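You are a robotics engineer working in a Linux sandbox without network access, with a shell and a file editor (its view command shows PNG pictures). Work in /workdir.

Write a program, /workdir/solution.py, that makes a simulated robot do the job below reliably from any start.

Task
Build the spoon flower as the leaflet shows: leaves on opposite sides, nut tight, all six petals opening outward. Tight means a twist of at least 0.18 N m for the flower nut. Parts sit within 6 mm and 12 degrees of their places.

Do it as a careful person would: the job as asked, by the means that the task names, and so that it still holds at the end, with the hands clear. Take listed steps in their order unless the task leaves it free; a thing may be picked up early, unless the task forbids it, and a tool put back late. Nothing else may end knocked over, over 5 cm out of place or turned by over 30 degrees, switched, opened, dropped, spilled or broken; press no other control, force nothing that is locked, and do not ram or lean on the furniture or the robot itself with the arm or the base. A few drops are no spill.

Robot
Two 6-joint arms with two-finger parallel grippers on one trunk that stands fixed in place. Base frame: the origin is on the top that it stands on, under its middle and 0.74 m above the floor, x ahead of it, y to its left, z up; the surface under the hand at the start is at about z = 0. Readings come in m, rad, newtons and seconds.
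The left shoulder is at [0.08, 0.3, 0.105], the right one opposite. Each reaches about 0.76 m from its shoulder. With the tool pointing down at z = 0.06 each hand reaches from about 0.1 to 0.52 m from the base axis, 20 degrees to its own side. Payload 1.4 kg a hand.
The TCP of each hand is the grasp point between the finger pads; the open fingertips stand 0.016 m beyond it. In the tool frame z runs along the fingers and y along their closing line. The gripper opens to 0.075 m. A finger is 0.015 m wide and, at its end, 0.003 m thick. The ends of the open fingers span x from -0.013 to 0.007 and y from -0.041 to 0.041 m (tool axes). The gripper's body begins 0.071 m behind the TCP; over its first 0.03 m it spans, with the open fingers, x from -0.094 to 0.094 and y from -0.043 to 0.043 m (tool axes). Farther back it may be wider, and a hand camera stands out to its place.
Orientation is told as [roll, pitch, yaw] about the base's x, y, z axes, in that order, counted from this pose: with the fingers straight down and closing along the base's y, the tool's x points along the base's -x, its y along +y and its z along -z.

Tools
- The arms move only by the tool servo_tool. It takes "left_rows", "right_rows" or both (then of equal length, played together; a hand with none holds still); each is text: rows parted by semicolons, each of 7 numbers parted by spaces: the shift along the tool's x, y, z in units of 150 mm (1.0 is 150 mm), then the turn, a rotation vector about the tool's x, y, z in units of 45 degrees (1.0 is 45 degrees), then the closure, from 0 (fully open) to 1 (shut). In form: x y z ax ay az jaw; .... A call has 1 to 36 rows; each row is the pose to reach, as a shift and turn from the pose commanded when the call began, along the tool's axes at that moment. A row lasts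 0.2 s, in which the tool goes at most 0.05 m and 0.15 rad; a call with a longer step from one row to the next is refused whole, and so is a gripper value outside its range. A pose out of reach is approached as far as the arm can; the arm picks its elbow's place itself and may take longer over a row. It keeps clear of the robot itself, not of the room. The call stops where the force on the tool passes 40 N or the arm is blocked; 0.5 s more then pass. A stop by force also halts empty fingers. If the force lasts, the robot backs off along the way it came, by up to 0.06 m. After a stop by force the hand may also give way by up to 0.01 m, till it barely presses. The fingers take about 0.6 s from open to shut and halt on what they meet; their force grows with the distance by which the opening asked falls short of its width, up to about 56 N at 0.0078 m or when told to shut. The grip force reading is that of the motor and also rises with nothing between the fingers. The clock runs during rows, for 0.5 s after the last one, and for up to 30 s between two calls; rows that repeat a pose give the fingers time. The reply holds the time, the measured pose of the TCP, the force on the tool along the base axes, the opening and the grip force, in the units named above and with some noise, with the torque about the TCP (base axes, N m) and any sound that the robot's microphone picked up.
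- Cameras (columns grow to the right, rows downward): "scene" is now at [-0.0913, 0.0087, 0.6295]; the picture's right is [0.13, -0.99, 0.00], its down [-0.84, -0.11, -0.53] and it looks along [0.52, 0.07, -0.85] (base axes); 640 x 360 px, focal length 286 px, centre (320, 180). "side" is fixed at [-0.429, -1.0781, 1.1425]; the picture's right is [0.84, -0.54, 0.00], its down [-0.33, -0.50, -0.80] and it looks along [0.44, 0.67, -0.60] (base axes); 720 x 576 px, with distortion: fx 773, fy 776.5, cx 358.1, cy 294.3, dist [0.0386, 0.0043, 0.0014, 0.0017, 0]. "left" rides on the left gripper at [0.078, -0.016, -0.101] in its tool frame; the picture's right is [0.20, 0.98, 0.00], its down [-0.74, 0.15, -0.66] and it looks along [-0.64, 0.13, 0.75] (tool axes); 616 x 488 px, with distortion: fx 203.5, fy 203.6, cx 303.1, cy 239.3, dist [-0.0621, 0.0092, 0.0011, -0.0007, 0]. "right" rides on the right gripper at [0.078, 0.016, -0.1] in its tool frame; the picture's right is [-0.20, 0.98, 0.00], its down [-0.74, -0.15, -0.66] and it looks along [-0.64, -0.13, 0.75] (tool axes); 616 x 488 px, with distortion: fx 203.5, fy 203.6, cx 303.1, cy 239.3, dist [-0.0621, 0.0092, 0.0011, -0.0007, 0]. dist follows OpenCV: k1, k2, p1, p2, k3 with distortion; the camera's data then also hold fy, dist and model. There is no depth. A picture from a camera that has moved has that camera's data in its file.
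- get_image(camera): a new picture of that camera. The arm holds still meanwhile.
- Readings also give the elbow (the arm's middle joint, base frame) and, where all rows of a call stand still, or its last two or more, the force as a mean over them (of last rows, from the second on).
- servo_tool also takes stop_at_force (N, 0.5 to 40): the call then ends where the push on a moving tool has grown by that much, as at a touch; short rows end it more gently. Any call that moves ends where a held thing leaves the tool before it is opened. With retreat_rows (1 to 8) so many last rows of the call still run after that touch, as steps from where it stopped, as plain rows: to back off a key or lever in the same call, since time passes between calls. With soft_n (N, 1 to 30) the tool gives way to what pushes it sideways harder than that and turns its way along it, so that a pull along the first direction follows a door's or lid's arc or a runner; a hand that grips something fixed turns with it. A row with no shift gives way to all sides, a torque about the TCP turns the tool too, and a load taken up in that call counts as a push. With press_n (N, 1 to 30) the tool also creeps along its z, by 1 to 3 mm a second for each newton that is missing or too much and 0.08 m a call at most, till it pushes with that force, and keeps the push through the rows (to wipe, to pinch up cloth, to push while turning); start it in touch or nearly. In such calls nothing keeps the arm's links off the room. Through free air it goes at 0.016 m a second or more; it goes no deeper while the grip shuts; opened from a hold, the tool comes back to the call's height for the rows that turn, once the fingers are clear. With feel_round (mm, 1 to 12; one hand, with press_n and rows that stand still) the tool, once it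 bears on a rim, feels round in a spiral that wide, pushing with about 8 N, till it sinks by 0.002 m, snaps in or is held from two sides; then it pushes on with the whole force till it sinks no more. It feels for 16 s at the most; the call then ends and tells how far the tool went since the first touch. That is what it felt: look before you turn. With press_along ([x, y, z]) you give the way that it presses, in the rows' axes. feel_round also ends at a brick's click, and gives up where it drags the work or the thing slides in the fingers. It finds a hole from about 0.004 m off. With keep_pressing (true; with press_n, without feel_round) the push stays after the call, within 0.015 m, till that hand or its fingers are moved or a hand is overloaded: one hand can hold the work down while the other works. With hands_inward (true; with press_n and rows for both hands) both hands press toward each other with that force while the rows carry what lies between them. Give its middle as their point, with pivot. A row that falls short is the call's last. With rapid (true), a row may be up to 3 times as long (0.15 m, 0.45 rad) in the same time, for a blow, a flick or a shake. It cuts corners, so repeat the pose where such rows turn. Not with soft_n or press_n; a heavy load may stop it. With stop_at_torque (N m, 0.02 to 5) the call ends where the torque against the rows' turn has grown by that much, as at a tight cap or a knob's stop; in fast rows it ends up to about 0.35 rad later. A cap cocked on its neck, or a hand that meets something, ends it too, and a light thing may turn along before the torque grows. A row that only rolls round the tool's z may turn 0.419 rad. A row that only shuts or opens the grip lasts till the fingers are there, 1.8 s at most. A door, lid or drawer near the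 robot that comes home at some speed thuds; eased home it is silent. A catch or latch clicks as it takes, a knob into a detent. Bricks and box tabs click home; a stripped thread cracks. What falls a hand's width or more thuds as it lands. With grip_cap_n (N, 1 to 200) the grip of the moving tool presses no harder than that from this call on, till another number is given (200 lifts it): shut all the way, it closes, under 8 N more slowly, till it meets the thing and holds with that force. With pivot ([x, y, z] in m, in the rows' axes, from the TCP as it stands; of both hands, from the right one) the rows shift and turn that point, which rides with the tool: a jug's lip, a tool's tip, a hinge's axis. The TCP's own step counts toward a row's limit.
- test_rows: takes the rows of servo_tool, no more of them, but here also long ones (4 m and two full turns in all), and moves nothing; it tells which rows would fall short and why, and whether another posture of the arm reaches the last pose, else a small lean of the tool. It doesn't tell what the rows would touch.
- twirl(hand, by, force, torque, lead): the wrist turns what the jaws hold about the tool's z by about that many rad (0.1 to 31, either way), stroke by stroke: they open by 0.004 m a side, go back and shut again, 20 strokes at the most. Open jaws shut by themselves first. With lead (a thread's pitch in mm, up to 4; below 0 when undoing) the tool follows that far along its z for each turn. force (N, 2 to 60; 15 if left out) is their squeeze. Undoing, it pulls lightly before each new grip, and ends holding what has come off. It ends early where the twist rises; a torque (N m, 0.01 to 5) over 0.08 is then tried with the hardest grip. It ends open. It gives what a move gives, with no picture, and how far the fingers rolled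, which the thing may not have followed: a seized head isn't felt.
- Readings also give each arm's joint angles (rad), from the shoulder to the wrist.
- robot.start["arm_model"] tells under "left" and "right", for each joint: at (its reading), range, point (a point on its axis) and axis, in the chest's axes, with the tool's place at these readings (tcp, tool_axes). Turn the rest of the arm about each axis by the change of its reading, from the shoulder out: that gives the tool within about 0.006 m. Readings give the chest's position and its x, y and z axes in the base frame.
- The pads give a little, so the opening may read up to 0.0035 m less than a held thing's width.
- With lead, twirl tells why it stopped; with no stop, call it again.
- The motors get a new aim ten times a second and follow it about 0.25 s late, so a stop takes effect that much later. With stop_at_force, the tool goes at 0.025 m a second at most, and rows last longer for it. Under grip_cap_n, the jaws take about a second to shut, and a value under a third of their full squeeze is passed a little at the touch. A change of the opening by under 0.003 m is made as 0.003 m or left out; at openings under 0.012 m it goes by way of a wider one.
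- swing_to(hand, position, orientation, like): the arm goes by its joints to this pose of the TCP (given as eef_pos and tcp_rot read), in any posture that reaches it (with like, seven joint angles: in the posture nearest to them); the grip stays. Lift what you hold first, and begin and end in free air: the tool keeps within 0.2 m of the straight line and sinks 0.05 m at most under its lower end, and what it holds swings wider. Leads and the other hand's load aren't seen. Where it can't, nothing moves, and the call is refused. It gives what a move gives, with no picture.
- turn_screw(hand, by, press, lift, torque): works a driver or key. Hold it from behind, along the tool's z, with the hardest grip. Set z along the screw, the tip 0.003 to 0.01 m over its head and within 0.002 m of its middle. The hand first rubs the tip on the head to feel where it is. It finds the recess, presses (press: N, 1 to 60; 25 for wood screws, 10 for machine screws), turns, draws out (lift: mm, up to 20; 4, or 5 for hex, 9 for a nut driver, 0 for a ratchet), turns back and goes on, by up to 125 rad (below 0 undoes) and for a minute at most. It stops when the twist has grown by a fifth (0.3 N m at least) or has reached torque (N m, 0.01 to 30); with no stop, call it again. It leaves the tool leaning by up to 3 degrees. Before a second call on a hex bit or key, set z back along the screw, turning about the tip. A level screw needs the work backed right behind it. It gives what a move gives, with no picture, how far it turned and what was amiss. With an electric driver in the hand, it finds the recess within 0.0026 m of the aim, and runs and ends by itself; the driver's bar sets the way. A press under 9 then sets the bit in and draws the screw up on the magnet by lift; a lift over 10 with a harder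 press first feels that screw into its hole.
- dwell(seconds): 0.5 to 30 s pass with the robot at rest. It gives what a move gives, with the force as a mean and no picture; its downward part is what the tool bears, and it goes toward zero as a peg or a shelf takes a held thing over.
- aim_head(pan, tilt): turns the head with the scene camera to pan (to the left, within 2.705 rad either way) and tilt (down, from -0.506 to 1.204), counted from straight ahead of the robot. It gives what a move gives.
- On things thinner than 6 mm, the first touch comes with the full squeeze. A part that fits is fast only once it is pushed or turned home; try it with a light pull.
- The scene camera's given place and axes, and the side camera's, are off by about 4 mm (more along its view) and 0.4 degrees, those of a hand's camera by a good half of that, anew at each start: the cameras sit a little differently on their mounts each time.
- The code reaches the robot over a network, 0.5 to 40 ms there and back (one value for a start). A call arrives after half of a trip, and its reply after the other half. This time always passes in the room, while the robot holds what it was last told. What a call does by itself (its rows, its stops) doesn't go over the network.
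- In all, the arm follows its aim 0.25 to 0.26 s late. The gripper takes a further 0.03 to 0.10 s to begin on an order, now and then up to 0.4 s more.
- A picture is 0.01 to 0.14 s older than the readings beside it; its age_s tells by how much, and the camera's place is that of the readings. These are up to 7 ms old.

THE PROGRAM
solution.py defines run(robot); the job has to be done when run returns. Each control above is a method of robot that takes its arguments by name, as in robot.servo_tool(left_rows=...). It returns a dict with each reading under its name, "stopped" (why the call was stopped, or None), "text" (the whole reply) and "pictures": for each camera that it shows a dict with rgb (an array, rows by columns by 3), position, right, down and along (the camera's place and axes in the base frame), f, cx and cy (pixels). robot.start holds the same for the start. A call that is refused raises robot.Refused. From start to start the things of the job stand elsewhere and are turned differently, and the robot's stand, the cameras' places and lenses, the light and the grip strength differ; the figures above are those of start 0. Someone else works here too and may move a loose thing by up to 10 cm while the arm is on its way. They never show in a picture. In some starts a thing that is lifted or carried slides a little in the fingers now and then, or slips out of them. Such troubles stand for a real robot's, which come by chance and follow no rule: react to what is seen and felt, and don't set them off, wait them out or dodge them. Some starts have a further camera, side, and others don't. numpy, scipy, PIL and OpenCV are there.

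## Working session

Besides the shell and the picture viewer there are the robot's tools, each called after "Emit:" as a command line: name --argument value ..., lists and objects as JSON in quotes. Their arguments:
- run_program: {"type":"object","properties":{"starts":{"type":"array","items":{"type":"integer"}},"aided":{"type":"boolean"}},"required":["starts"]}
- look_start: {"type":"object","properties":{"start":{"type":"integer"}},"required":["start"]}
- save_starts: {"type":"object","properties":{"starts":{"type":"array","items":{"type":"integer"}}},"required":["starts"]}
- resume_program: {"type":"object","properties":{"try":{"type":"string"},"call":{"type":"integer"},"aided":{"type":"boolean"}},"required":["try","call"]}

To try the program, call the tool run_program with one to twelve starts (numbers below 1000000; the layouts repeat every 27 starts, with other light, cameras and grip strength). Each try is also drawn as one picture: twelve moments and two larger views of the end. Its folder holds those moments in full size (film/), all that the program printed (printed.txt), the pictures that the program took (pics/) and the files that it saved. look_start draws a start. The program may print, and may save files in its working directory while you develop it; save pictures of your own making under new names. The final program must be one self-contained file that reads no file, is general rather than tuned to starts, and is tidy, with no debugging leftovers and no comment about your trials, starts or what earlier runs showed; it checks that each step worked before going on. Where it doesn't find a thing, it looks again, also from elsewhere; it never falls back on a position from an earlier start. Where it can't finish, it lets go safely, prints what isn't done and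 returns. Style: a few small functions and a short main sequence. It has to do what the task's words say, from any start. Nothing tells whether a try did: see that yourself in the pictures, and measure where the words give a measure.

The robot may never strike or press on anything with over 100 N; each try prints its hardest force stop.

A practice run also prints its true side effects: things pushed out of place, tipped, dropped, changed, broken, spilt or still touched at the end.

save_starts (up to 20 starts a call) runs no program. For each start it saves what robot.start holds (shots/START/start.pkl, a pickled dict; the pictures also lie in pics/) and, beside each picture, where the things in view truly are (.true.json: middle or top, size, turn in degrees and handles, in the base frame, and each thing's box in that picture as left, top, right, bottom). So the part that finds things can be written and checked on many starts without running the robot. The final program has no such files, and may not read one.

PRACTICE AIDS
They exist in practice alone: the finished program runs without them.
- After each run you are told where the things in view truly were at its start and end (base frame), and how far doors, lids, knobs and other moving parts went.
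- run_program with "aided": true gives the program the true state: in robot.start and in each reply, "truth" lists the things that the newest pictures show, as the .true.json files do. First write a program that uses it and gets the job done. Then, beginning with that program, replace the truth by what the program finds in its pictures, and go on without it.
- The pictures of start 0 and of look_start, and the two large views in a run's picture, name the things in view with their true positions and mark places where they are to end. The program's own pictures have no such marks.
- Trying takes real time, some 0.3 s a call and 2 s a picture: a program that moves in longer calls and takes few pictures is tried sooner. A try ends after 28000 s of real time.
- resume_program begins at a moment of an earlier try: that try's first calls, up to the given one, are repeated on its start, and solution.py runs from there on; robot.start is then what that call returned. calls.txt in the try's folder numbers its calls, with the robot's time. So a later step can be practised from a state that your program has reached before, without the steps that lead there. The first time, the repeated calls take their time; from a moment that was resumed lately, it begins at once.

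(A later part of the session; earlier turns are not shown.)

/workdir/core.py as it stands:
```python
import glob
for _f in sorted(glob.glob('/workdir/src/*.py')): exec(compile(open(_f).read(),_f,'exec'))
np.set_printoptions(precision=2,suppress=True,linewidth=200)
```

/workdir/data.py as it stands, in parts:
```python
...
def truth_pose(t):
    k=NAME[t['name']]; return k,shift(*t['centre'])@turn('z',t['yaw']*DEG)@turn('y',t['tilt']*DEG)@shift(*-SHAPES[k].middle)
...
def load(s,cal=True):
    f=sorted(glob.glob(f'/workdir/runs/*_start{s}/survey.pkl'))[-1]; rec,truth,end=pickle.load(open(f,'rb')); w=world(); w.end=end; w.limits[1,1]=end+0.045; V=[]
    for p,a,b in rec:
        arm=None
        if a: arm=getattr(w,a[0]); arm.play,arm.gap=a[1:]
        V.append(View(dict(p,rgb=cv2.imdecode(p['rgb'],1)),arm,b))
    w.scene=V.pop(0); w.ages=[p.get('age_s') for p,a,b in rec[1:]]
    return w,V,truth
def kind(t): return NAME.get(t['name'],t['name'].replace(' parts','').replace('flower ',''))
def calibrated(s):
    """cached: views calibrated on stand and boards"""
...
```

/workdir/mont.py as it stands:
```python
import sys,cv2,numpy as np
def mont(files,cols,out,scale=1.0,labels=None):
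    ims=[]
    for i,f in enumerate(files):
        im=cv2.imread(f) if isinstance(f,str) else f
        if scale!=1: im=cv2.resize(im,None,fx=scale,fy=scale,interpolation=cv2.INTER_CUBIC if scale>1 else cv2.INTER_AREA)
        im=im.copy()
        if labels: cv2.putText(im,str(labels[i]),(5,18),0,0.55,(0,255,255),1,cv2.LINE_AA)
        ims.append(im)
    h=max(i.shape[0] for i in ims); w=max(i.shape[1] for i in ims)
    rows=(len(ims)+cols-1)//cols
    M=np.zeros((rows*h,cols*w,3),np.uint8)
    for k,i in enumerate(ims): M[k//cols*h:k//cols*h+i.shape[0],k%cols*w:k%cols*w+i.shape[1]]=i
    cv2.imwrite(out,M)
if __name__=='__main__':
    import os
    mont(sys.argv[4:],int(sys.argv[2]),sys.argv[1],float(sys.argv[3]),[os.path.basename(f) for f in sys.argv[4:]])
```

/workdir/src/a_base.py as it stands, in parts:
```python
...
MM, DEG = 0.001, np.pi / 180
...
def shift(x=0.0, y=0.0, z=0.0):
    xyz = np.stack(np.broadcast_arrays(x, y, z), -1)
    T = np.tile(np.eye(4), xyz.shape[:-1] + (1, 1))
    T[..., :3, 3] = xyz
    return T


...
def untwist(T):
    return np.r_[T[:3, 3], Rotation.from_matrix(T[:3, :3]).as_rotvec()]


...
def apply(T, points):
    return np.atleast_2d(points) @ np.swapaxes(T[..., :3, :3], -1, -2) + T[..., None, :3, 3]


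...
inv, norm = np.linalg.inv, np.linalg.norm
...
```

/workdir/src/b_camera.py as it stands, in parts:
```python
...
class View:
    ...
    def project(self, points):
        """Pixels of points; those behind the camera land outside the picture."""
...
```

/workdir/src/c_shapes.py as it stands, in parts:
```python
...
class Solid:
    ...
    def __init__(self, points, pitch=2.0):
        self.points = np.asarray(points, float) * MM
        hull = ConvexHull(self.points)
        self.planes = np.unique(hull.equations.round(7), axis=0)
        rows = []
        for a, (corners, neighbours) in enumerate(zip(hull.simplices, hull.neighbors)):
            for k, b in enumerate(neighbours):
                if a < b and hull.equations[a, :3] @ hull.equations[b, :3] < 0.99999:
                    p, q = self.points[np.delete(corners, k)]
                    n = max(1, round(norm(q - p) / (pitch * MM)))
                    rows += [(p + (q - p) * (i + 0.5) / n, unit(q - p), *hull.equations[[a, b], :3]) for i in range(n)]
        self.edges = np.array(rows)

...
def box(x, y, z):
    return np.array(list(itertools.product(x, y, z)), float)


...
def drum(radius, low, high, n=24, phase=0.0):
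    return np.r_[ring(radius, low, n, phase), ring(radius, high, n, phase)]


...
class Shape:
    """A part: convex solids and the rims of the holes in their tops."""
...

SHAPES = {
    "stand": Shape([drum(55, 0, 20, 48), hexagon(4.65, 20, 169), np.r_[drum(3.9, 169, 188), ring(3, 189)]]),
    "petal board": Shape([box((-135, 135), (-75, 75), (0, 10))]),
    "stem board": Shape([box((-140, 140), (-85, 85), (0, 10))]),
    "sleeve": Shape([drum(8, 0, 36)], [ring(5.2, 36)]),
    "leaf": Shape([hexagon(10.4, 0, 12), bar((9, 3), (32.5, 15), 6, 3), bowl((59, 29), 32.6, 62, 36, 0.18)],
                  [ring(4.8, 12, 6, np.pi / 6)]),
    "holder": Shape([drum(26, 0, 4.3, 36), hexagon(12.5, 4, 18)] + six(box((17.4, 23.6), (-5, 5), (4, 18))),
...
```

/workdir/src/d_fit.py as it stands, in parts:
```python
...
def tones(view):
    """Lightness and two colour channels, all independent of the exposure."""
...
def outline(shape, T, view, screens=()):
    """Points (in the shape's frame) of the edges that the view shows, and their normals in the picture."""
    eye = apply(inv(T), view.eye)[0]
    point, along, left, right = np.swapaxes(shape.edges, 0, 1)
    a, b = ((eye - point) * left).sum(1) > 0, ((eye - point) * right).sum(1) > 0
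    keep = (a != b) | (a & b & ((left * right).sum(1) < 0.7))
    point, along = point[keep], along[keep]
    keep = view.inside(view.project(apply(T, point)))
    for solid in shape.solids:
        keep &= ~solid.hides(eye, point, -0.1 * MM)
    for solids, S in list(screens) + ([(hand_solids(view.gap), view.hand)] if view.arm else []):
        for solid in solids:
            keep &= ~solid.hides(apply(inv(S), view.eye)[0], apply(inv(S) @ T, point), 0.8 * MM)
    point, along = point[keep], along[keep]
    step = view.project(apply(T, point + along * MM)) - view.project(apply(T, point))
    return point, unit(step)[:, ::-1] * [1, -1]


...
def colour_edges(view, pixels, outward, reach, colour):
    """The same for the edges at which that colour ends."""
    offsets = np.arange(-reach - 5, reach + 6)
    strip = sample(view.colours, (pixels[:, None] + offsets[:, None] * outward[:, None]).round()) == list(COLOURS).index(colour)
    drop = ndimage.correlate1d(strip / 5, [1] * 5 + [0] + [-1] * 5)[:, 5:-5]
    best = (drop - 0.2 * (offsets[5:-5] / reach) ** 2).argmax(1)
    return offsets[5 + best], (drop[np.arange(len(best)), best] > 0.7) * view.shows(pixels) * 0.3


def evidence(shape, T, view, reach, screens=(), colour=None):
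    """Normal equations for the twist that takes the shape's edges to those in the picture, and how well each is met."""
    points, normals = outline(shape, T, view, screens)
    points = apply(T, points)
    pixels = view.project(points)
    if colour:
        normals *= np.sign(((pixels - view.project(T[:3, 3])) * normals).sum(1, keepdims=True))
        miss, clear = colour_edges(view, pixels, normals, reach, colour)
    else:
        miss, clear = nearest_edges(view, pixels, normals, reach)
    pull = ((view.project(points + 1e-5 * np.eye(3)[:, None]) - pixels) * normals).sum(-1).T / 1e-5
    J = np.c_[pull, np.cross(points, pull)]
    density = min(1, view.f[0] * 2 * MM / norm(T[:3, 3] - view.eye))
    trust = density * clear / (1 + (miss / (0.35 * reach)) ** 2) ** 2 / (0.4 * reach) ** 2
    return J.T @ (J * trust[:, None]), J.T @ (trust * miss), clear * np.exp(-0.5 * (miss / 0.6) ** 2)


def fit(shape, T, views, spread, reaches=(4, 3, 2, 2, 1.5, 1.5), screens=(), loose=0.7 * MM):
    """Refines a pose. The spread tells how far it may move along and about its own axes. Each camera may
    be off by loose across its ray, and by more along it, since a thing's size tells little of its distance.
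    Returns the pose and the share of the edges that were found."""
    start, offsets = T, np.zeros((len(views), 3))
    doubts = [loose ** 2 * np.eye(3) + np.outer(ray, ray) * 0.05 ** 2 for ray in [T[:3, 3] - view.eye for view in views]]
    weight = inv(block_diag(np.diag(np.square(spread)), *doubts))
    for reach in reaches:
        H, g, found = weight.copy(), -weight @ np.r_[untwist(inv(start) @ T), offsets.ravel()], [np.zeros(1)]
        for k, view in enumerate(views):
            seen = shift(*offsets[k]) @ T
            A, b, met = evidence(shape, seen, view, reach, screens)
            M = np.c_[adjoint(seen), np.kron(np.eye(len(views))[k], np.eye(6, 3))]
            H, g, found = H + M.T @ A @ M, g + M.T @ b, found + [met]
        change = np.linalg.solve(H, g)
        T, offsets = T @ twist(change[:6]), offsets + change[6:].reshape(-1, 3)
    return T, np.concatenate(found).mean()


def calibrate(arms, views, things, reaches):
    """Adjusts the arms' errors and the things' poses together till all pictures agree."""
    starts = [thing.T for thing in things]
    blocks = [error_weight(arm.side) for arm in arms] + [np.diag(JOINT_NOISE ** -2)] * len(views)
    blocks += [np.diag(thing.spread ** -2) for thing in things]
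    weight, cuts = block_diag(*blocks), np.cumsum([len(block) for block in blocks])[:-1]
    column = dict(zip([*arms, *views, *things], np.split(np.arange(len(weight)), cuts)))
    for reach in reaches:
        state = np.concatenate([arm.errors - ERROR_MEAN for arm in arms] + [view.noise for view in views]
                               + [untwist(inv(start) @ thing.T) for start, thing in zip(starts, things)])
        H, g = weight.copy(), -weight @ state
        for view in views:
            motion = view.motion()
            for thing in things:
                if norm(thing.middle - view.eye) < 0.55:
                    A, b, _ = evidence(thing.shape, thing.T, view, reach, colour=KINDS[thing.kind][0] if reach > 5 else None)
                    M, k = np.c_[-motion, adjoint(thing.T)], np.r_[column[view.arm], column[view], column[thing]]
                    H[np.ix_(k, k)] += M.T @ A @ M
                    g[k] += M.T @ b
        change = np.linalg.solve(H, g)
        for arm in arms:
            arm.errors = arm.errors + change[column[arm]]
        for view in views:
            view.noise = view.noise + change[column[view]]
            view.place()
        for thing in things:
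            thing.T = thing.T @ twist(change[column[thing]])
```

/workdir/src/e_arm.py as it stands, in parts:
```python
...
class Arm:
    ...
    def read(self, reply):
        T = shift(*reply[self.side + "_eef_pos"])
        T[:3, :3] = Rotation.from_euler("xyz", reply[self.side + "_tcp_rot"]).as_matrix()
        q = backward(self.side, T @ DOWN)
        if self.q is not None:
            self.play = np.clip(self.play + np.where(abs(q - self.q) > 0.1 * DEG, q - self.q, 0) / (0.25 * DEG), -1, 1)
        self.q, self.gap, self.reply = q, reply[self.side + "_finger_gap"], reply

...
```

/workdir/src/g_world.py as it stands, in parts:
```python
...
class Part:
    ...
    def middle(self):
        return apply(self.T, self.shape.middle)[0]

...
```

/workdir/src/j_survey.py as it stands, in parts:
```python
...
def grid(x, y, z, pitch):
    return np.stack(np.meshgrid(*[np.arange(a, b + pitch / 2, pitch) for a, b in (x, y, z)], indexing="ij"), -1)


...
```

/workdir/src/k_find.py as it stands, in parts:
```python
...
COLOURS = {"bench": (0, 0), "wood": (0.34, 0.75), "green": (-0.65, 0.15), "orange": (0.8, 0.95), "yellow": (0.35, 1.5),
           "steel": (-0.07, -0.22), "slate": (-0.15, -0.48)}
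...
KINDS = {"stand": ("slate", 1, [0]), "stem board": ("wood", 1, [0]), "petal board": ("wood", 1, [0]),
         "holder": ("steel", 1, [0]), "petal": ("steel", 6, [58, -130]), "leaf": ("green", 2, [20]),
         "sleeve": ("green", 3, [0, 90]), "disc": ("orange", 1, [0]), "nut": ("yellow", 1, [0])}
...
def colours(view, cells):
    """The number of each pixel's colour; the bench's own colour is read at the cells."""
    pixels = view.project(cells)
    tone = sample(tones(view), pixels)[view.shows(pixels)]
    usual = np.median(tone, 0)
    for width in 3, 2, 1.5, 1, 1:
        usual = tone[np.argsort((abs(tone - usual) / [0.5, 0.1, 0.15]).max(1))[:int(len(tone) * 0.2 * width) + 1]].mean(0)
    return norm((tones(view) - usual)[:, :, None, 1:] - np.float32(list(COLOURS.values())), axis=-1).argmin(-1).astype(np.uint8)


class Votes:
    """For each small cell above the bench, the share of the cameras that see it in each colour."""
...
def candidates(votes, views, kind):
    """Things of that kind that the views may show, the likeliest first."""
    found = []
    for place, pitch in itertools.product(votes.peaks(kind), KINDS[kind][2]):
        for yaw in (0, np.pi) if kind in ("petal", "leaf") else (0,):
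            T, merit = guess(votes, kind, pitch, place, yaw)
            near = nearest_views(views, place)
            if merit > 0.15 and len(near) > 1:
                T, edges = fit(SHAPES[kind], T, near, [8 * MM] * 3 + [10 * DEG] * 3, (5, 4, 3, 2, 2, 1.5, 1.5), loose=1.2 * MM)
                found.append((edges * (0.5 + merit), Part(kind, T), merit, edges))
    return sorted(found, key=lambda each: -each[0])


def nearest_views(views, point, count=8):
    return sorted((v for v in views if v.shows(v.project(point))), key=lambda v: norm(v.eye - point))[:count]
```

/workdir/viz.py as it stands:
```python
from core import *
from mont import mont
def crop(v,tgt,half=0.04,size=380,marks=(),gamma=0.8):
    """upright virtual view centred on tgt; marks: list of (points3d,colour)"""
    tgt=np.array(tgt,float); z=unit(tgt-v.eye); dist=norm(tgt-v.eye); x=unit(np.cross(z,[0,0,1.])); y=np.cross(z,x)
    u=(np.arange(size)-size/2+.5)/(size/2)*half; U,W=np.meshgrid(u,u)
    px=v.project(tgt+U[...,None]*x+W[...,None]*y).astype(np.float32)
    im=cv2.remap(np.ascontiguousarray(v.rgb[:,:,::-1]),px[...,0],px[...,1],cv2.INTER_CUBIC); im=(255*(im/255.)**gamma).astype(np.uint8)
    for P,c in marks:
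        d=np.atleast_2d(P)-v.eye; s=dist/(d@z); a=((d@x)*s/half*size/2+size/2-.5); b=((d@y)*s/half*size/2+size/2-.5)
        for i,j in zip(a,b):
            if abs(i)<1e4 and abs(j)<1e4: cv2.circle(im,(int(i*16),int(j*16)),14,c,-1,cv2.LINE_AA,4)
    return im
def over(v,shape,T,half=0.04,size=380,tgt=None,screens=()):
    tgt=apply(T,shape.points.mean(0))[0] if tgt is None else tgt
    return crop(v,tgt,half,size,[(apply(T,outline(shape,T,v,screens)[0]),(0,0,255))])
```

```bash
cd /workdir; python3 - <<'E'
f='src/c_shapes.py'; s=open(f).read()
s=s.replace('''    "petal board": Shape([box((-135, 135), (-75, 75), (0, 10))]),
    "stem board": Shape([box((-140, 140), (-85, 85), (0, 10))]),
''','''    "petal board": Shape([box((-135, 135), (-75, 75), (0, 10))]
                         + [box((x - 3, x + 3), (y - 5, y + 5), (10, 22.5)) for x in (-105, -15, 75) for y in (-40, 40)]),
    "stem board": Shape([box((-140, 140), (-85, 85), (0, 10))] + [box((x - 12, x + 12), (23, 31), (10, 19.5)) for x in (-50, 20)]
                        + [drum(3.5, 10, 22, 12) + [x, y, 0] for x, y in PEGS]),
''').replace('SHAPES = {','PEGS = (-110, -55), (-110, 0), (-110, 55), (-50, 55), (20, 55), (100, -45), (100, 40)\nSHAPES = {')
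open(f,'w').write(s)
E
cat > t15.py <<'E'
from data import *
import sys
for s in map(int,sys.argv[1:]):
    w,V,truth=calibrated(s); t0=time.time(); Q=Votes(V,w.end)
    W=shift(*np.mean([(np.array([t for t in truth if kind(t)==p.kind][0]['centre'])-p.middle)*[1,1,0] for p in w.parts],0))
    print('== start',s)
    for k in list(KINDS)[3:]:
        C=candidates(Q,V,k); used=set()
        for t in [t for t in truth if kind(t)==k]:
            T=inv(W)@truth_pose(t)[1]; c=apply(T,SHAPES[k].middle)[0]; out=[]
            for i,(sc,p,m,e) in enumerate(C):
                if norm(p.middle-c)<0.035:
                    used.add(i); d=untwist(inv(T)@p.T); ang=norm(d[3:]) if k in('leaf','petal') else np.arccos(abs(T[:3,2]@p.T[:3,2]).clip(max=1))
                    out.append(f"{m:.2f}/{e:.2f}[{norm(p.middle-c)/MM:.0f},{ang/DEG:.0f}]")
            print(' ',k,t['tilt'],' '.join(out[:3]))
        print('   false',k,[f"{m:.2f}/{e:.2f}@{p.middle[:2].round(2)}" for i,(sc,p,m,e) in enumerate(C) if i not in used][:2])
    print(time.time()-t0)
E
(OMP_NUM_THREADS=1 python3 t15.py 2 7 > /tmp/o1 2>&1 &  OMP_NUM_THREADS=1 python3 t15.py 22 14 >/tmp/o2 2>&1; wait; cat /tmp/o1 /tmp/o2)
```

```text
== start 2
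  holder 0 0.61/0.40[3,2]
   false holder ['0.46/0.25@[0.06 0.38]', '0.36/0.24@[0.34 0.37]']
  petal 58 0.43/0.33[25,172] 0.37/0.31[14,20] 0.36/0.31[18,170]
  petal 58 0.49/0.62[2,1] 0.53/0.51[16,179] 0.41/0.30[29,175]
  petal 130 0.40/0.44[1,173] 0.36/0.44[11,76] 0.34/0.29[22,106]
  petal 58 0.43/0.41[16,179] 0.39/0.43[4,7] 0.39/0.30[29,172]
  petal 52 0.49/0.65[1,2] 0.49/0.64[1,3] 0.50/0.53[15,179]
  petal 58 0.60/0.63[2,1] 0.64/0.49[15,176] 0.57/0.30[29,174]
   false petal ['0.44/0.34@[0.08 0.36]', '0.48/0.32@[ 0.59 -0.  ]']
  leaf 31 0.54/0.48[7,7] 0.47/0.37[7,11] 0.32/0.26[12,166]
  leaf 9 0.34/0.42[13,11] 0.30/0.34[17,15] 0.19/0.24[19,179]
   false leaf ['0.35/0.26@[ 0.43 -0.03]', '0.19/0.24@[0.35 0.11]']
  sleeve 0 0.44/0.46[9,1] 0.25/0.18[13,86]
  sleeve 90 0.55/0.77[1,28] 0.55/0.77[1,28] 0.40/0.31[12,87]
  sleeve 0 0.44/0.44[7,1] 0.26/0.22[16,90]
   false sleeve ['0.45/0.39@[0.34 0.11]', '0.46/0.35@[0.4  0.04]']
  disc 0 0.53/0.67[2,5]
   false disc []
  nut 0 0.41/0.78[3,1]
   false nut ['0.37/0.32@[ 0.43 -0.15]', '0.28/0.29@[ 0.33 -0.15]']
15.663179159164429
== start 7
  holder 0 0.78/0.52[4,1]
   false holder ['0.54/0.16@[0.07 0.23]', '0.34/0.19@[0.15 0.58]']
  petal 67 0.49/0.62[1,3] 0.50/0.55[2,2] 0.53/0.48[15,178]
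  petal 58 0.36/0.50[3,2] 0.39/0.40[13,179] 0.27/0.36[14,176]
  petal 58 0.48/0.65[4,1] 0.46/0.49[17,179] 0.45/0.27[29,173]
  petal 58 0.37/0.48[14,177] 0.37/0.40[16,173] 0.35/0.36[3,7]
  petal 58 0.41/0.50[7,3] 0.42/0.47[16,179] 0.42/0.26[32,167]
  petal 58 0.46/0.58[1,2] 0.47/0.44[11,178] 0.44/0.29[29,172]
   false petal ['0.49/0.27@[0.08 0.24]', '0.29/0.32@[0.55 0.06]']
  leaf 12 0.35/0.46[11,5]
  leaf 20 0.70/0.72[4,2] 0.69/0.70[4,2] 0.32/0.19[34,165]
   false leaf ['0.21/0.30@[0.36 0.22]', '0.32/0.26@[0.17 0.22]']
  sleeve 90 0.53/0.83[3,89] 0.52/0.83[3,90] 0.36/0.31[13,88]
  sleeve 0 0.33/0.57[3,2] 0.26/0.32[11,88]
  sleeve 0 0.39/0.61[5,2] 0.28/0.33[9,87]
   false sleeve ['0.54/0.32@[0.17 0.22]', '0.38/0.32@[0.17 0.23]']
  disc 20 0.62/0.62[2,25]
   false disc ['0.27/0.20@[-0.06  0.66]', '0.20/0.16@[0.07 0.83]']
  nut 0 0.50/0.68[3,2]
   false nut ['0.17/0.46@[ 0.4  -0.06]', '0.37/0.31@[ 0.43 -0.06]']
16.892232418060303
== start 22
  holder 0 0.80/0.52[2,1]
   false holder ['0.31/0.20@[0.21 0.67]', '0.25/0.20@[0.48 0.55]']
  petal 130 0.28/0.33[22,97] 0.24/0.33[22,70] 0.28/0.31[34,163]
  petal 58 0.34/0.56[3,3] 0.33/0.42[13,172] 0.32/0.28[25,170]
  petal 67 0.36/0.56[2,4] 0.39/0.39[12,175] 0.27/0.30[21,178]
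  petal 58 0.34/0.54[3,1] 0.34/0.54[3,1] 0.34/0.40[11,177]
  petal 58 0.32/0.64[2,1] 0.32/0.52[3,2] 0.32/0.34[9,176]
  petal 58 0.27/0.64[2,3] 0.30/0.45[12,179] 0.26/0.27[27,160]
   false petal ['0.33/0.37@[0.55 0.06]', '0.32/0.37@[0.55 0.06]']
  leaf 20 0.29/0.44[11,2] 0.29/0.44[12,2] 0.21/0.32[12,8]
  leaf 5 0.22/0.27[19,12] 0.16/0.24[21,18]
   false leaf ['0.21/0.22@[0.27 0.51]', '0.20/0.20@[0.26 0.51]']
  sleeve 0 0.46/0.63[1,1] 0.30/0.28[12,84]
  sleeve 0 0.41/0.55[3,0] 0.27/0.20[12,86]
  sleeve 0 0.45/0.75[3,0] 0.28/0.29[15,84]
   false sleeve ['0.28/0.38@[0.5  0.31]', '0.28/0.35@[0.49 0.32]']
  disc 0 0.49/0.70[3,1]
   false disc []
  nut 0 0.32/0.64[2,0]
   false nut ['0.27/0.27@[0.32 0.05]', '0.32/0.22@[0.43 0.05]']
15.59270167350769
== start 14
  holder 19 0.65/0.40[4,14]
   false holder ['0.53/0.17@[0.07 0.23]', '0.42/0.16@[0.18 0.02]']
  petal 58 0.57/0.63[2,3] 0.60/0.51[15,175] 0.51/0.27[29,176]
  petal 58 0.49/0.64[4,1] 0.49/0.48[10,179] 0.44/0.30[28,171]
  petal 60 0.20/0.23[27,165] 0.19/0.22[20,16] 0.20/0.22[19,18]
  petal 56 0.36/0.58[2,5] 0.44/0.43[13,175] 0.36/0.39[24,175]
  petal 58 0.46/0.53[1,1] 0.45/0.42[13,174] 0.36/0.32[26,175]
  petal 58 0.46/0.55[2,3] 0.50/0.44[14,175] 0.51/0.43[13,177]
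   false petal ['0.45/0.30@[ 0.21 -0.23]', '0.46/0.30@[ 0.2  -0.23]']
  leaf 20 0.65/0.71[1,1] 0.45/0.38[6,2] 0.32/0.16[13,167]
  leaf 20 0.32/0.52[7,1] 0.29/0.45[11,2]
   false leaf ['0.21/0.25@[ 0.49 -0.24]', '0.20/0.22@[ 0.41 -0.26]']
  sleeve 0 0.31/0.43[9,1] 0.24/0.28[12,87]
  sleeve 0 0.31/0.47[2,6] 0.21/0.23[13,88]
  sleeve 0 0.39/0.61[3,1] 0.27/0.33[8,89]
   false sleeve ['0.47/0.36@[ 0.3  -0.05]', '0.38/0.39@[ 0.44 -0.25]']
  disc 0 0.60/0.74[2,2]
   false disc ['0.19/0.11@[-0.06  0.13]']
  nut 0 0.48/0.85[3,1]
   false nut ['0.28/0.34@[ 0.33 -0.4 ]', '0.17/0.37@[ 0.36 -0.39]']
15.419030904769897
```

```bash
cd /workdir; python3 - <<'E'
f='src/d_fit.py'; s=open(f).read()
s=s.replace('''    """Points (in the shape's frame) of the edges that the view shows, and their normals in the picture."""
    eye = apply(inv(T), view.eye)[0]
    point, along, left, right = np.swapaxes(shape.edges, 0, 1)
    a, b = ((eye - point) * left).sum(1) > 0, ((eye - point) * right).sum(1) > 0
    keep = (a != b) | (a & b & ((left * right).sum(1) < 0.7))
    point, along = point[keep], along[keep]
''','''    """Points (in the shape's frame) of the edges that the view shows, and their outward normals in the picture."""
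    eye = apply(inv(T), view.eye)[0]
    point, along, left, right = np.swapaxes(shape.edges, 0, 1)
    a, b = ((eye - point) * left).sum(1) > 0, ((eye - point) * right).sum(1) > 0
    keep = (a != b) | (a & b & ((left * right).sum(1) < 0.7))
    point, along = point[keep], along[keep] * np.where(a[keep], 1, -1)[:, None]
''')
f2='src/c_shapes.py'; c=open(f2).read()
c=c.replace('''                    p, q = self.points[np.delete(corners, k)]
''','''                    p, q = self.points[np.delete(corners, k)]
                    if np.cross(*hull.equations[[a, b], :3]) @ (q - p) < 0:
                        p, q = q, p
''')
open(f2,'w').write(c)
s=s.replace('''        normals *= np.sign(((pixels - view.project(T[:3, 3])) * normals).sum(1, keepdims=True))
''','')
s=s.replace("    if colour:\n","    if colour and reach > 5:\n").replace("colour=KINDS[thing.kind][0] if reach > 5 else None","colour=KINDS[thing.kind][0]")
s=s.replace("screens=(), loose=0.7 * MM):","screens=(), loose=0.7 * MM, colour=None):").replace("evidence(shape, seen, view, reach, screens)","evidence(shape, seen, view, reach, screens, colour)")
s=s.replace('''    offsets = np.arange(-reach - 5, reach + 6)
''','''    width = 5 if reach > 15 else 3
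    offsets = np.arange(-reach - width, reach + width + 1)
''').replace('''    drop = ndimage.correlate1d(strip / 5, [1] * 5 + [0] + [-1] * 5)[:, 5:-5]
    best = (drop - 0.2 * (offsets[5:-5] / reach) ** 2).argmax(1)
    return offsets[5 + best], ''','''    drop = ndimage.correlate1d(strip / width, [1] * width + [0] + [-1] * width)[:, width:-width]
    best = (drop - 0.2 * (offsets[width:-width] / reach) ** 2).argmax(1)
    return offsets[width + best], ''')
open(f,'w').write(s)
f='src/k_find.py'; s=open(f).read()
s=s.replace("(5, 4, 3, 2, 2, 1.5, 1.5), loose=1.2 * MM)","(10, 8, 6, 6, 4, 3, 2, 2, 1.5), loose=1.2 * MM, colour=KINDS[kind][0])")
open(f,'w').write(s)
E
python3 - <<'E'
from data import *
w,V,truth=load(14); v=V[12]; T=shift(*(v.eye+v.T[:3,:3]@[0,0.1,0.2]))
for k in ('disc','stem board'):
    p,n=outline(SHAPES[k],T,v); px=v.project(apply(T,p)); print(k,(((px-v.project(T[:3,3]))*n).sum(1)>0).mean())
E
(OMP_NUM_THREADS=1 python3 t15.py 2 7 > /tmp/o1 2>&1 &  OMP_NUM_THREADS=1 python3 t15.py 22 14 >/tmp/o2 2>&1; wait; cat /tmp/o1 /tmp/o2 | grep -v "false nut\|false disc\|false hol")
```

```text
disc 0.0
stem board 0.35424354243542433
== start 2
  holder 0 0.61/0.41[3,4]
  petal 58 0.36/0.27[19,166] 0.38/0.24[25,177] 0.37/0.24[16,25]
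  petal 58 0.53/0.49[15,180] 0.49/0.41[3,3] 0.41/0.26[27,171]
  petal 130 0.40/0.32[5,173] 0.36/0.28[4,84] 0.28/0.31[26,171]
  petal 58 0.39/0.33[32,170] 0.43/0.29[9,173] 0.39/0.28[6,7]
  petal 52 0.49/0.57[1,3] 0.49/0.56[1,3] 0.50/0.37[15,174]
  petal 58 0.60/0.38[3,11] 0.64/0.31[18,178] 0.51/0.23[25,178]
   false petal ['0.48/0.34@[ 0.59 -0.  ]', '0.45/0.31@[ 0.57 -0.  ]']
  leaf 31 0.54/0.42[8,7] 0.47/0.31[12,13] 0.32/0.23[18,166]
  leaf 9 0.34/0.32[19,13] 0.30/0.27[19,13] 0.19/0.23[24,178]
   false leaf ['0.28/0.20@[ 0.47 -0.01]', '0.19/0.22@[0.35 0.11]']
  sleeve 0 0.44/0.28[6,8] 0.25/0.19[15,89]
  sleeve 90 0.55/0.76[2,30] 0.55/0.40[7,31] 0.40/0.29[9,85]
  sleeve 0 0.44/0.34[4,4] 0.26/0.13[19,85]
   false sleeve ['0.46/0.35@[0.4  0.04]', '0.39/0.37@[ 0.42 -0.03]']
  disc 0 0.53/0.63[4,17]
  nut 0 0.41/0.81[3,2]
17.69061517715454
== start 7
  holder 0 0.78/0.51[4,2]
  petal 67 0.50/0.42[5,7] 0.53/0.40[12,177] 0.53/0.34[13,176]
  petal 58 0.36/0.38[9,11] 0.39/0.34[11,176] 0.27/0.32[18,173]
  petal 58 0.48/0.42[4,7] 0.46/0.30[13,177] 0.38/0.25[25,176]
  petal 58 0.35/0.28[8,22] 0.36/0.28[9,22] 0.37/0.27[23,174]
  petal 58 0.41/0.34[11,6] 0.42/0.30[21,177] 0.42/0.25[33,166]
  petal 58 0.46/0.34[2,7] 0.47/0.33[7,174] 0.44/0.17[26,173]
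   false petal ['0.29/0.32@[0.55 0.06]', '0.34/0.30@[0.54 0.32]']
  leaf 12 0.35/0.39[17,9]
  leaf 20 0.69/0.56[6,4] 0.70/0.50[7,4]
   false leaf ['0.21/0.29@[0.35 0.22]', '0.27/0.25@[0.36 0.24]']
  sleeve 90 0.53/0.82[3,89] 0.52/0.79[3,90] 0.36/0.31[10,90]
  sleeve 0 0.33/0.58[2,2] 0.26/0.25[24,90]
  sleeve 0 0.39/0.72[3,1] 0.28/0.27[16,83]
   false sleeve ['0.54/0.30@[0.17 0.22]', '0.38/0.34@[0.17 0.23]']
  disc 20 0.62/0.46[3,19]
  nut 0 0.50/0.38[16,1]
19.643240690231323
== start 22
  holder 0 0.80/0.48[2,3]
  petal 130 0.28/0.27[24,169] 0.24/0.27[23,78] 0.28/0.25[23,99]
  petal 58 0.34/0.36[9,10] 0.33/0.30[19,168] 0.27/0.23[30,168]
  petal 67 0.36/0.43[3,12] 0.39/0.37[10,177] 0.27/0.22[25,176]
  petal 58 0.34/0.36[4,12] 0.34/0.35[7,13] 0.34/0.32[7,179]
  petal 58 0.32/0.52[3,2] 0.32/0.37[6,9] 0.33/0.24[10,174]
  petal 58 0.27/0.43[3,5] 0.26/0.34[24,166] 0.30/0.27[7,177]
   false petal ['0.32/0.34@[0.55 0.06]', '0.33/0.34@[0.55 0.06]']
  leaf 20 0.29/0.30[20,11] 0.29/0.29[20,11] 0.21/0.27[20,10]
  leaf 5 0.22/0.24[24,20] 0.16/0.22[23,16]
   false leaf ['0.21/0.20@[0.27 0.51]', '0.20/0.19@[0.26 0.51]']
  sleeve 0 0.46/0.48[6,7] 0.30/0.24[18,85]
  sleeve 0 0.41/0.60[2,1] 0.27/0.18[12,87]
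  sleeve 0 0.45/0.56[4,3] 0.28/0.26[17,89]
   false sleeve ['0.29/0.33@[0.51 0.36]', '0.28/0.33@[0.49 0.32]']
  disc 0 0.49/0.42[3,5]
  nut 0 0.32/0.39[6,0]
17.721656560897827
== start 14
  holder 19 0.65/0.39[5,12]
  petal 58 0.57/0.35[5,12] 0.60/0.21[25,174] 0.51/0.19[32,168]
  petal 58 0.49/0.57[4,1] 0.49/0.47[10,177] 0.44/0.18[25,172]
  petal 60 0.20/0.20[22,24] 0.19/0.20[22,20] 0.20/0.19[34,180]
  petal 56 0.36/0.37[22,175] 0.36/0.35[5,7] 0.44/0.29[15,172]
  petal 58 0.46/0.33[5,14] 0.45/0.32[12,178] 0.36/0.27[25,171]
  petal 58 0.51/0.41[14,174] 0.46/0.40[4,7] 0.50/0.38[17,179]
   false petal ['0.33/0.35@[ 0.55 -0.4 ]', '0.45/0.29@[ 0.21 -0.23]']
  leaf 20 0.65/0.50[4,2] 0.45/0.24[8,5] 0.32/0.20[19,167]
  leaf 20 0.32/0.41[7,7] 0.29/0.40[14,0]
   false leaf ['0.21/0.23@[ 0.49 -0.24]', '0.29/0.17@[ 0.22 -0.05]']
  sleeve 0 0.31/0.26[10,8] 0.24/0.24[12,89]
  sleeve 0 0.31/0.28[6,8] 0.21/0.15[20,83]
  sleeve 0 0.39/0.67[2,1] 0.27/0.32[9,89]
   false sleeve ['0.47/0.35@[ 0.3  -0.05]', '0.27/0.35@[ 0.5  -0.23]']
  disc 0 0.60/0.67[1,8]
  nut 0 0.48/0.24[8,5]
18.476179838180542
```

```bash
cd /workdir; sed -i 's/np.where(a\[keep\], 1, -1)/np.where(a[keep], -1, 1)/' src/d_fit.py
(OMP_NUM_THREADS=1 python3 t15.py 2 7 > /tmp/o1 2>&1 &  OMP_NUM_THREADS=1 python3 t15.py 22 14 >/tmp/o2 2>&1; wait; cat /tmp/o1 /tmp/o2 | grep -v "false nut\|false disc\|false hol" | cut -c1-70)
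```

```text
== start 2
  holder 0 0.61/0.40[3,7]
  petal 58 0.36/0.36[20,174] 0.43/0.32[28,176] 0.37/0.31[10,23]
  petal 58 0.49/0.61[2,1] 0.53/0.51[16,180] 0.41/0.31[30,177]
  petal 130 0.40/0.47[2,172] 0.36/0.39[12,75] 0.34/0.37[24,104]
  petal 58 0.39/0.39[7,13] 0.43/0.34[20,170] 0.39/0.35[32,172]
  petal 52 0.49/0.65[1,2] 0.49/0.65[1,2] 0.50/0.54[15,179]
  petal 58 0.60/0.63[2,1] 0.64/0.51[16,176] 0.57/0.30[30,178]
   false petal ['0.48/0.31@[ 0.59 -0.  ]', '0.43/0.31@[0.08 0.36]']
  leaf 31 0.54/0.60[2,3] 0.47/0.60[1,1] 0.32/0.26[11,167]
  leaf 9 0.34/0.71[1,2] 0.30/0.71[1,1] 0.19/0.23[20,177]
   false leaf ['0.35/0.24@[ 0.43 -0.03]', '0.19/0.30@[0.35 0.11]']
  sleeve 0 0.44/0.56[4,0] 0.25/0.16[17,81]
  sleeve 90 0.55/0.76[1,28] 0.55/0.76[1,28] 0.40/0.32[12,87]
  sleeve 0 0.44/0.59[4,1] 0.26/0.26[15,86]
   false sleeve ['0.45/0.41@[0.34 0.11]', '0.36/0.40@[0.39 0.17]']
  disc 0 0.53/0.66[1,1]
  nut 0 0.41/0.81[3,1]
18.832678079605103
== start 7
  holder 0 0.78/0.54[4,1]
  petal 67 0.50/0.68[2,2] 0.49/0.68[2,2] 0.53/0.52[15,180]
  petal 58 0.36/0.41[2,6] 0.39/0.33[16,173] 0.27/0.33[13,177]
  petal 58 0.48/0.65[4,1] 0.46/0.50[17,179] 0.45/0.32[31,177]
  petal 58 0.35/0.53[2,2] 0.37/0.52[15,178] 0.37/0.51[15,177]
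  petal 58 0.41/0.55[4,3] 0.42/0.44[17,178] 0.42/0.29[30,173]
  petal 58 0.46/0.62[3,1] 0.47/0.49[14,180] 0.44/0.28[29,173]
   false petal ['0.49/0.26@[0.08 0.24]', '0.29/0.32@[0.55 0.06]']
  leaf 12 0.35/0.68[2,1]
  leaf 20 0.70/0.71[4,2] 0.69/0.71[4,2] 0.32/0.21[33,165]
   false leaf ['0.21/0.33@[0.36 0.22]', '0.32/0.27@[0.17 0.22]']
  sleeve 90 0.53/0.85[3,90] 0.52/0.82[3,89] 0.36/0.34[14,86]
  sleeve 0 0.33/0.59[3,1] 0.26/0.34[12,86]
  sleeve 0 0.39/0.66[3,2] 0.28/0.38[10,89]
   false sleeve ['0.54/0.33@[0.17 0.22]', '0.37/0.32@[0.29 0.27]']
  disc 20 0.62/0.63[2,26]
  nut 0 0.50/0.68[2,2]
20.08884620666504
== start 22
  holder 0 0.80/0.56[1,1]
  petal 130 0.28/0.40[21,93] 0.28/0.26[16,173] 0.24/0.26[22,77]
  petal 58 0.34/0.61[2,1] 0.33/0.41[13,179] 0.32/0.28[26,172]
  petal 67 0.36/0.53[2,3] 0.39/0.41[12,178] 0.27/0.26[22,177]
  petal 58 0.34/0.54[3,1] 0.34/0.54[3,1] 0.34/0.44[15,180]
  petal 58 0.32/0.50[3,6] 0.32/0.48[2,6] 0.33/0.32[11,172]
  petal 58 0.27/0.49[2,6] 0.30/0.43[14,177] 0.26/0.29[27,160]
   false petal ['0.29/0.41@[ 0.02 -0.02]', '0.33/0.38@[0.55 0.06]']
  leaf 20 0.21/0.64[2,3] 0.29/0.51[4,4] 0.29/0.50[5,4]
  leaf 5 0.22/0.42[6,1] 0.16/0.30[11,10]
   false leaf ['0.21/0.21@[0.26 0.51]', '0.20/0.21@[0.26 0.51]']
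  sleeve 0 0.46/0.69[2,1] 0.30/0.25[11,88]
  sleeve 0 0.41/0.56[3,0] 0.27/0.19[12,90]
  sleeve 0 0.45/0.73[3,0] 0.28/0.27[16,90]
   false sleeve ['0.28/0.41@[0.5  0.31]', '0.28/0.35@[0.49 0.32]']
  disc 0 0.49/0.68[3,1]
  nut 0 0.32/0.65[4,1]
19.235462427139282
== start 14
  holder 19 0.65/0.45[4,9]
  petal 58 0.57/0.62[3,4] 0.60/0.50[15,174] 0.51/0.27[29,178]
  petal 58 0.49/0.64[4,3] 0.49/0.48[12,179] 0.44/0.31[30,175]
  petal 60 0.20/0.31[18,23] 0.19/0.30[18,23] 0.20/0.19[31,170]
  petal 56 0.36/0.56[2,2] 0.44/0.43[14,176] 0.36/0.38[25,175]
  petal 58 0.46/0.57[2,1] 0.45/0.50[14,176] 0.30/0.35[19,180]
  petal 58 0.46/0.56[3,1] 0.51/0.45[13,179] 0.50/0.44[13,180]
   false petal ['0.33/0.34@[ 0.55 -0.41]', '0.45/0.28@[ 0.21 -0.22]']
  leaf 20 0.65/0.73[2,1] 0.45/0.73[2,1] 0.32/0.20[12,168]
  leaf 20 0.32/0.70[2,1] 0.29/0.69[2,1]
   false leaf ['0.21/0.25@[ 0.49 -0.23]', '0.29/0.21@[ 0.22 -0.04]']
  sleeve 0 0.31/0.58[4,2] 0.24/0.23[16,87]
  sleeve 0 0.31/0.56[3,0] 0.21/0.22[15,83]
  sleeve 0 0.39/0.61[3,1] 0.27/0.35[10,88]
   false sleeve ['0.38/0.39@[ 0.44 -0.25]', '0.47/0.34@[ 0.3  -0.05]']
  disc 0 0.60/0.74[2,2]
  nut 0 0.48/0.84[3,1]
18.62923789024353
```

```bash
cd /workdir; cat > t22.py <<'E'
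from data import *
from viz import *
ims=[];lab=[]
for s,idx in ((2,(0,2,3)),(22,(0,)),(14,(2,))):
    w,V,truth=calibrated(s); P=[t for t in truth if kind(t)=='petal']
    for i in idx:
        t=P[i]; c=np.array(t['centre']); print(s,t['centre'],t['yaw'],t['tilt'],t['size'])
        for v in nearest_views(V,c,8): ims.append(crop(v,c,0.06,230)); lab.append(f"{s} {norm(v.eye-c):.2f}")
        while len(ims)%8: ims.append(ims[-1]*0); lab.append('')
mont(ims,8,'v/a.png',1,lab)
E
python3 t22.py
```

```text
2 [0.204, 0.441, 0.003] -2.0 58 [0.044, 0.036, 0.077]
2 [0.496, 0.365, 0.008] -34.0 130 [0.044, 0.036, 0.077]
2 [0.107, 0.435, 0.003] -131.0 58 [0.044, 0.036, 0.077]
22 [0.387, 0.663, 0.018] -170.0 130 [0.044, 0.036, 0.077]
14 [0.388, 0.244, 0.014] 80.0 60 [0.044, 0.036, 0.077]
```

View /workdir/v/a.png

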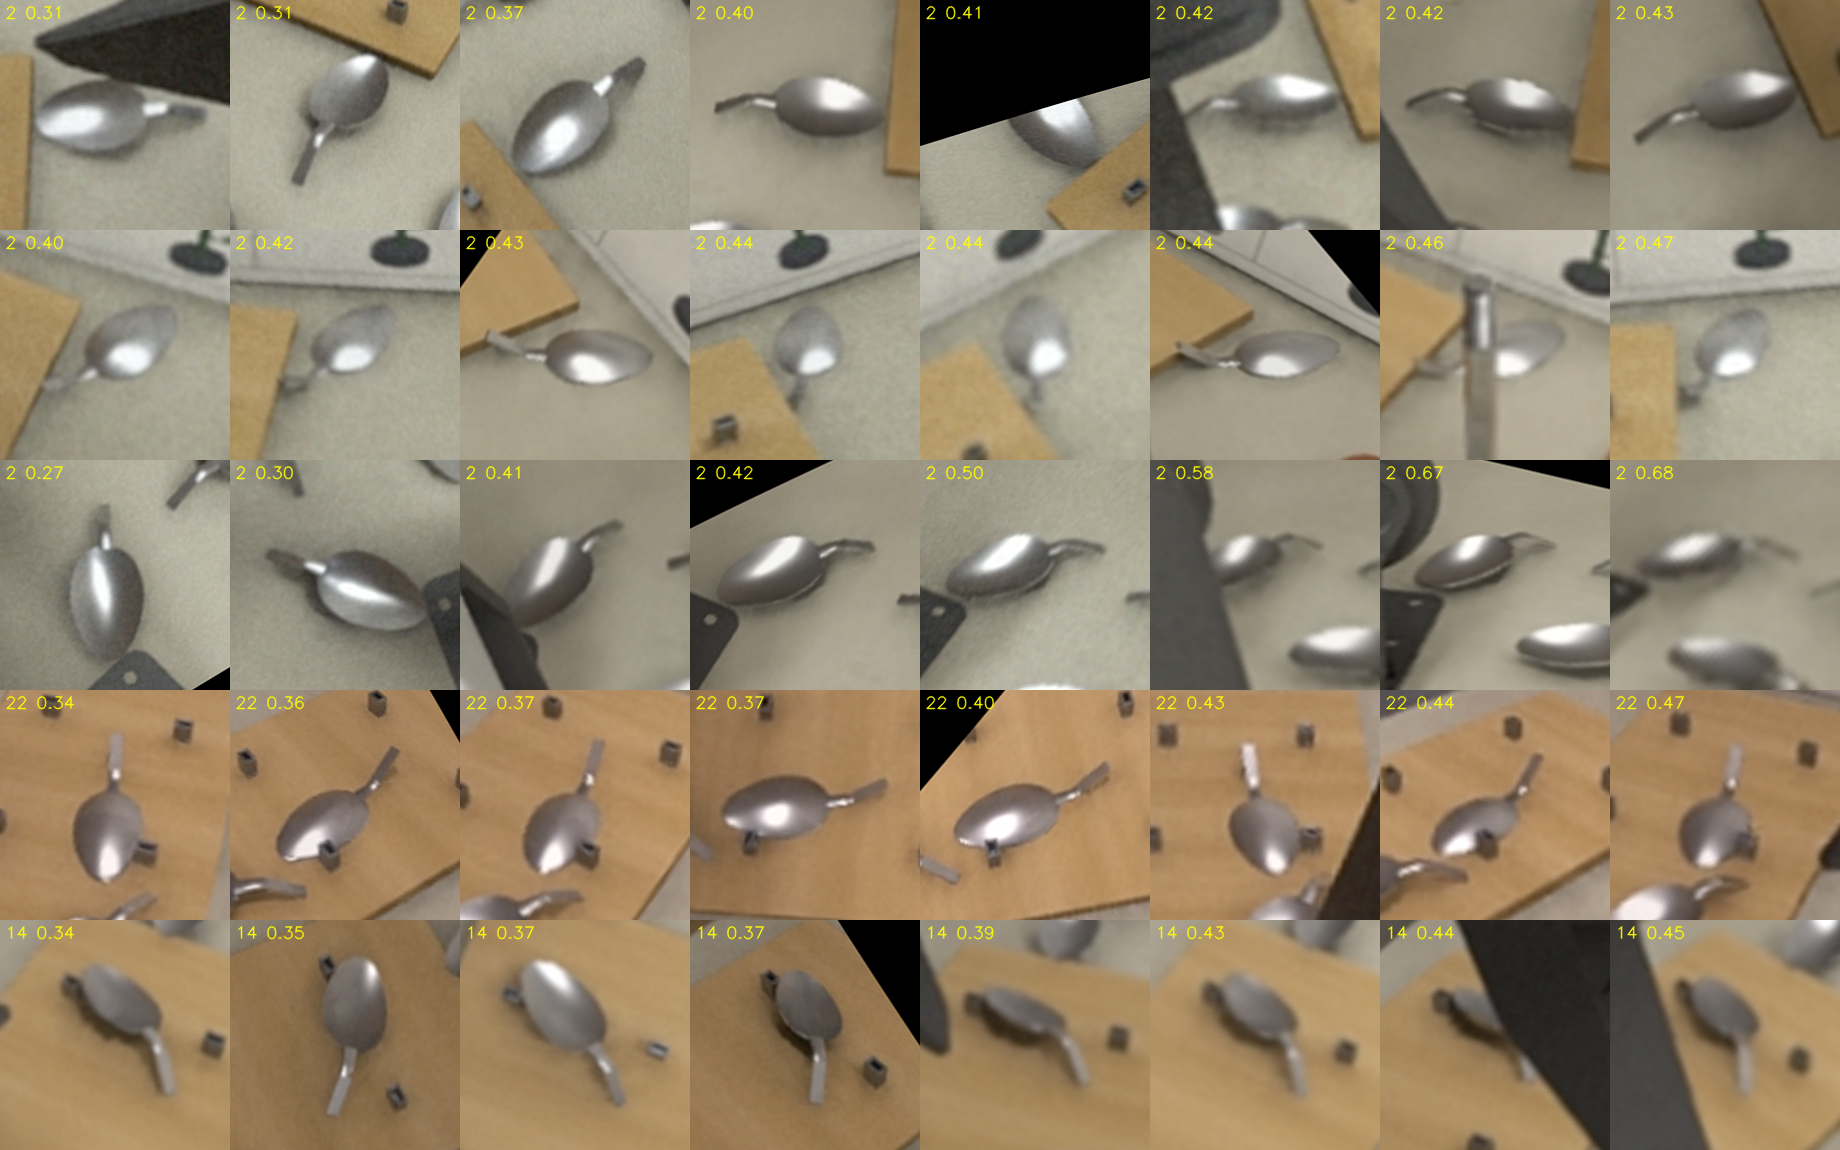

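```bash
cd /workdir; python3 - <<'E'
f='src/k_find.py'; s=open(f).read()
s=s.replace('''    return norm((tones(view) - usual)[:, :, None, 1:] - np.float32(list(COLOURS.values())), axis=-1).argmin(-1).astype(np.uint8)
''','''    tone = tones(view) - usual
    label = norm(tone[:, :, None, 1:] - np.float32(list(COLOURS.values())), axis=-1).argmin(-1).astype(np.uint8)
    shade = tone[..., 0]
    for width in 0.5, 0.25, 0.2:
        bare = np.float32((label == 0) & (abs(shade) < width))
        shade = tone[..., 0] - cv2.blur(bare * tone[..., 0], (91, 91)) / (cv2.blur(bare, (91, 91)) + 1e-3)
    label[(label == 0) & (abs(shade) > 0.22)] = list(COLOURS).index("steel")
    return label
''')
open(f,'w').write(s)
E
cat > t23.py <<'E'
from data import *
from viz import *
PAL=np.array([(200,200,200),(60,150,210),(0,160,0),(0,80,255),(0,255,255),(255,120,120),(90,0,0)],np.uint8)
ims=[]
for s in (2,14,22):
    w,V,truth=calibrated(s); cells=grid((0.04,0.49),(w.end-0.75,w.end),(0,0),0.009)[:,:,0]
    for v in V[4::6]: ims.append(PAL[colours(v,cells)]*(v.open[...,None]>0))
mont(ims,4,'v/a.png',0.75)
E
python3 t23.py
```

```text
(no output)
```

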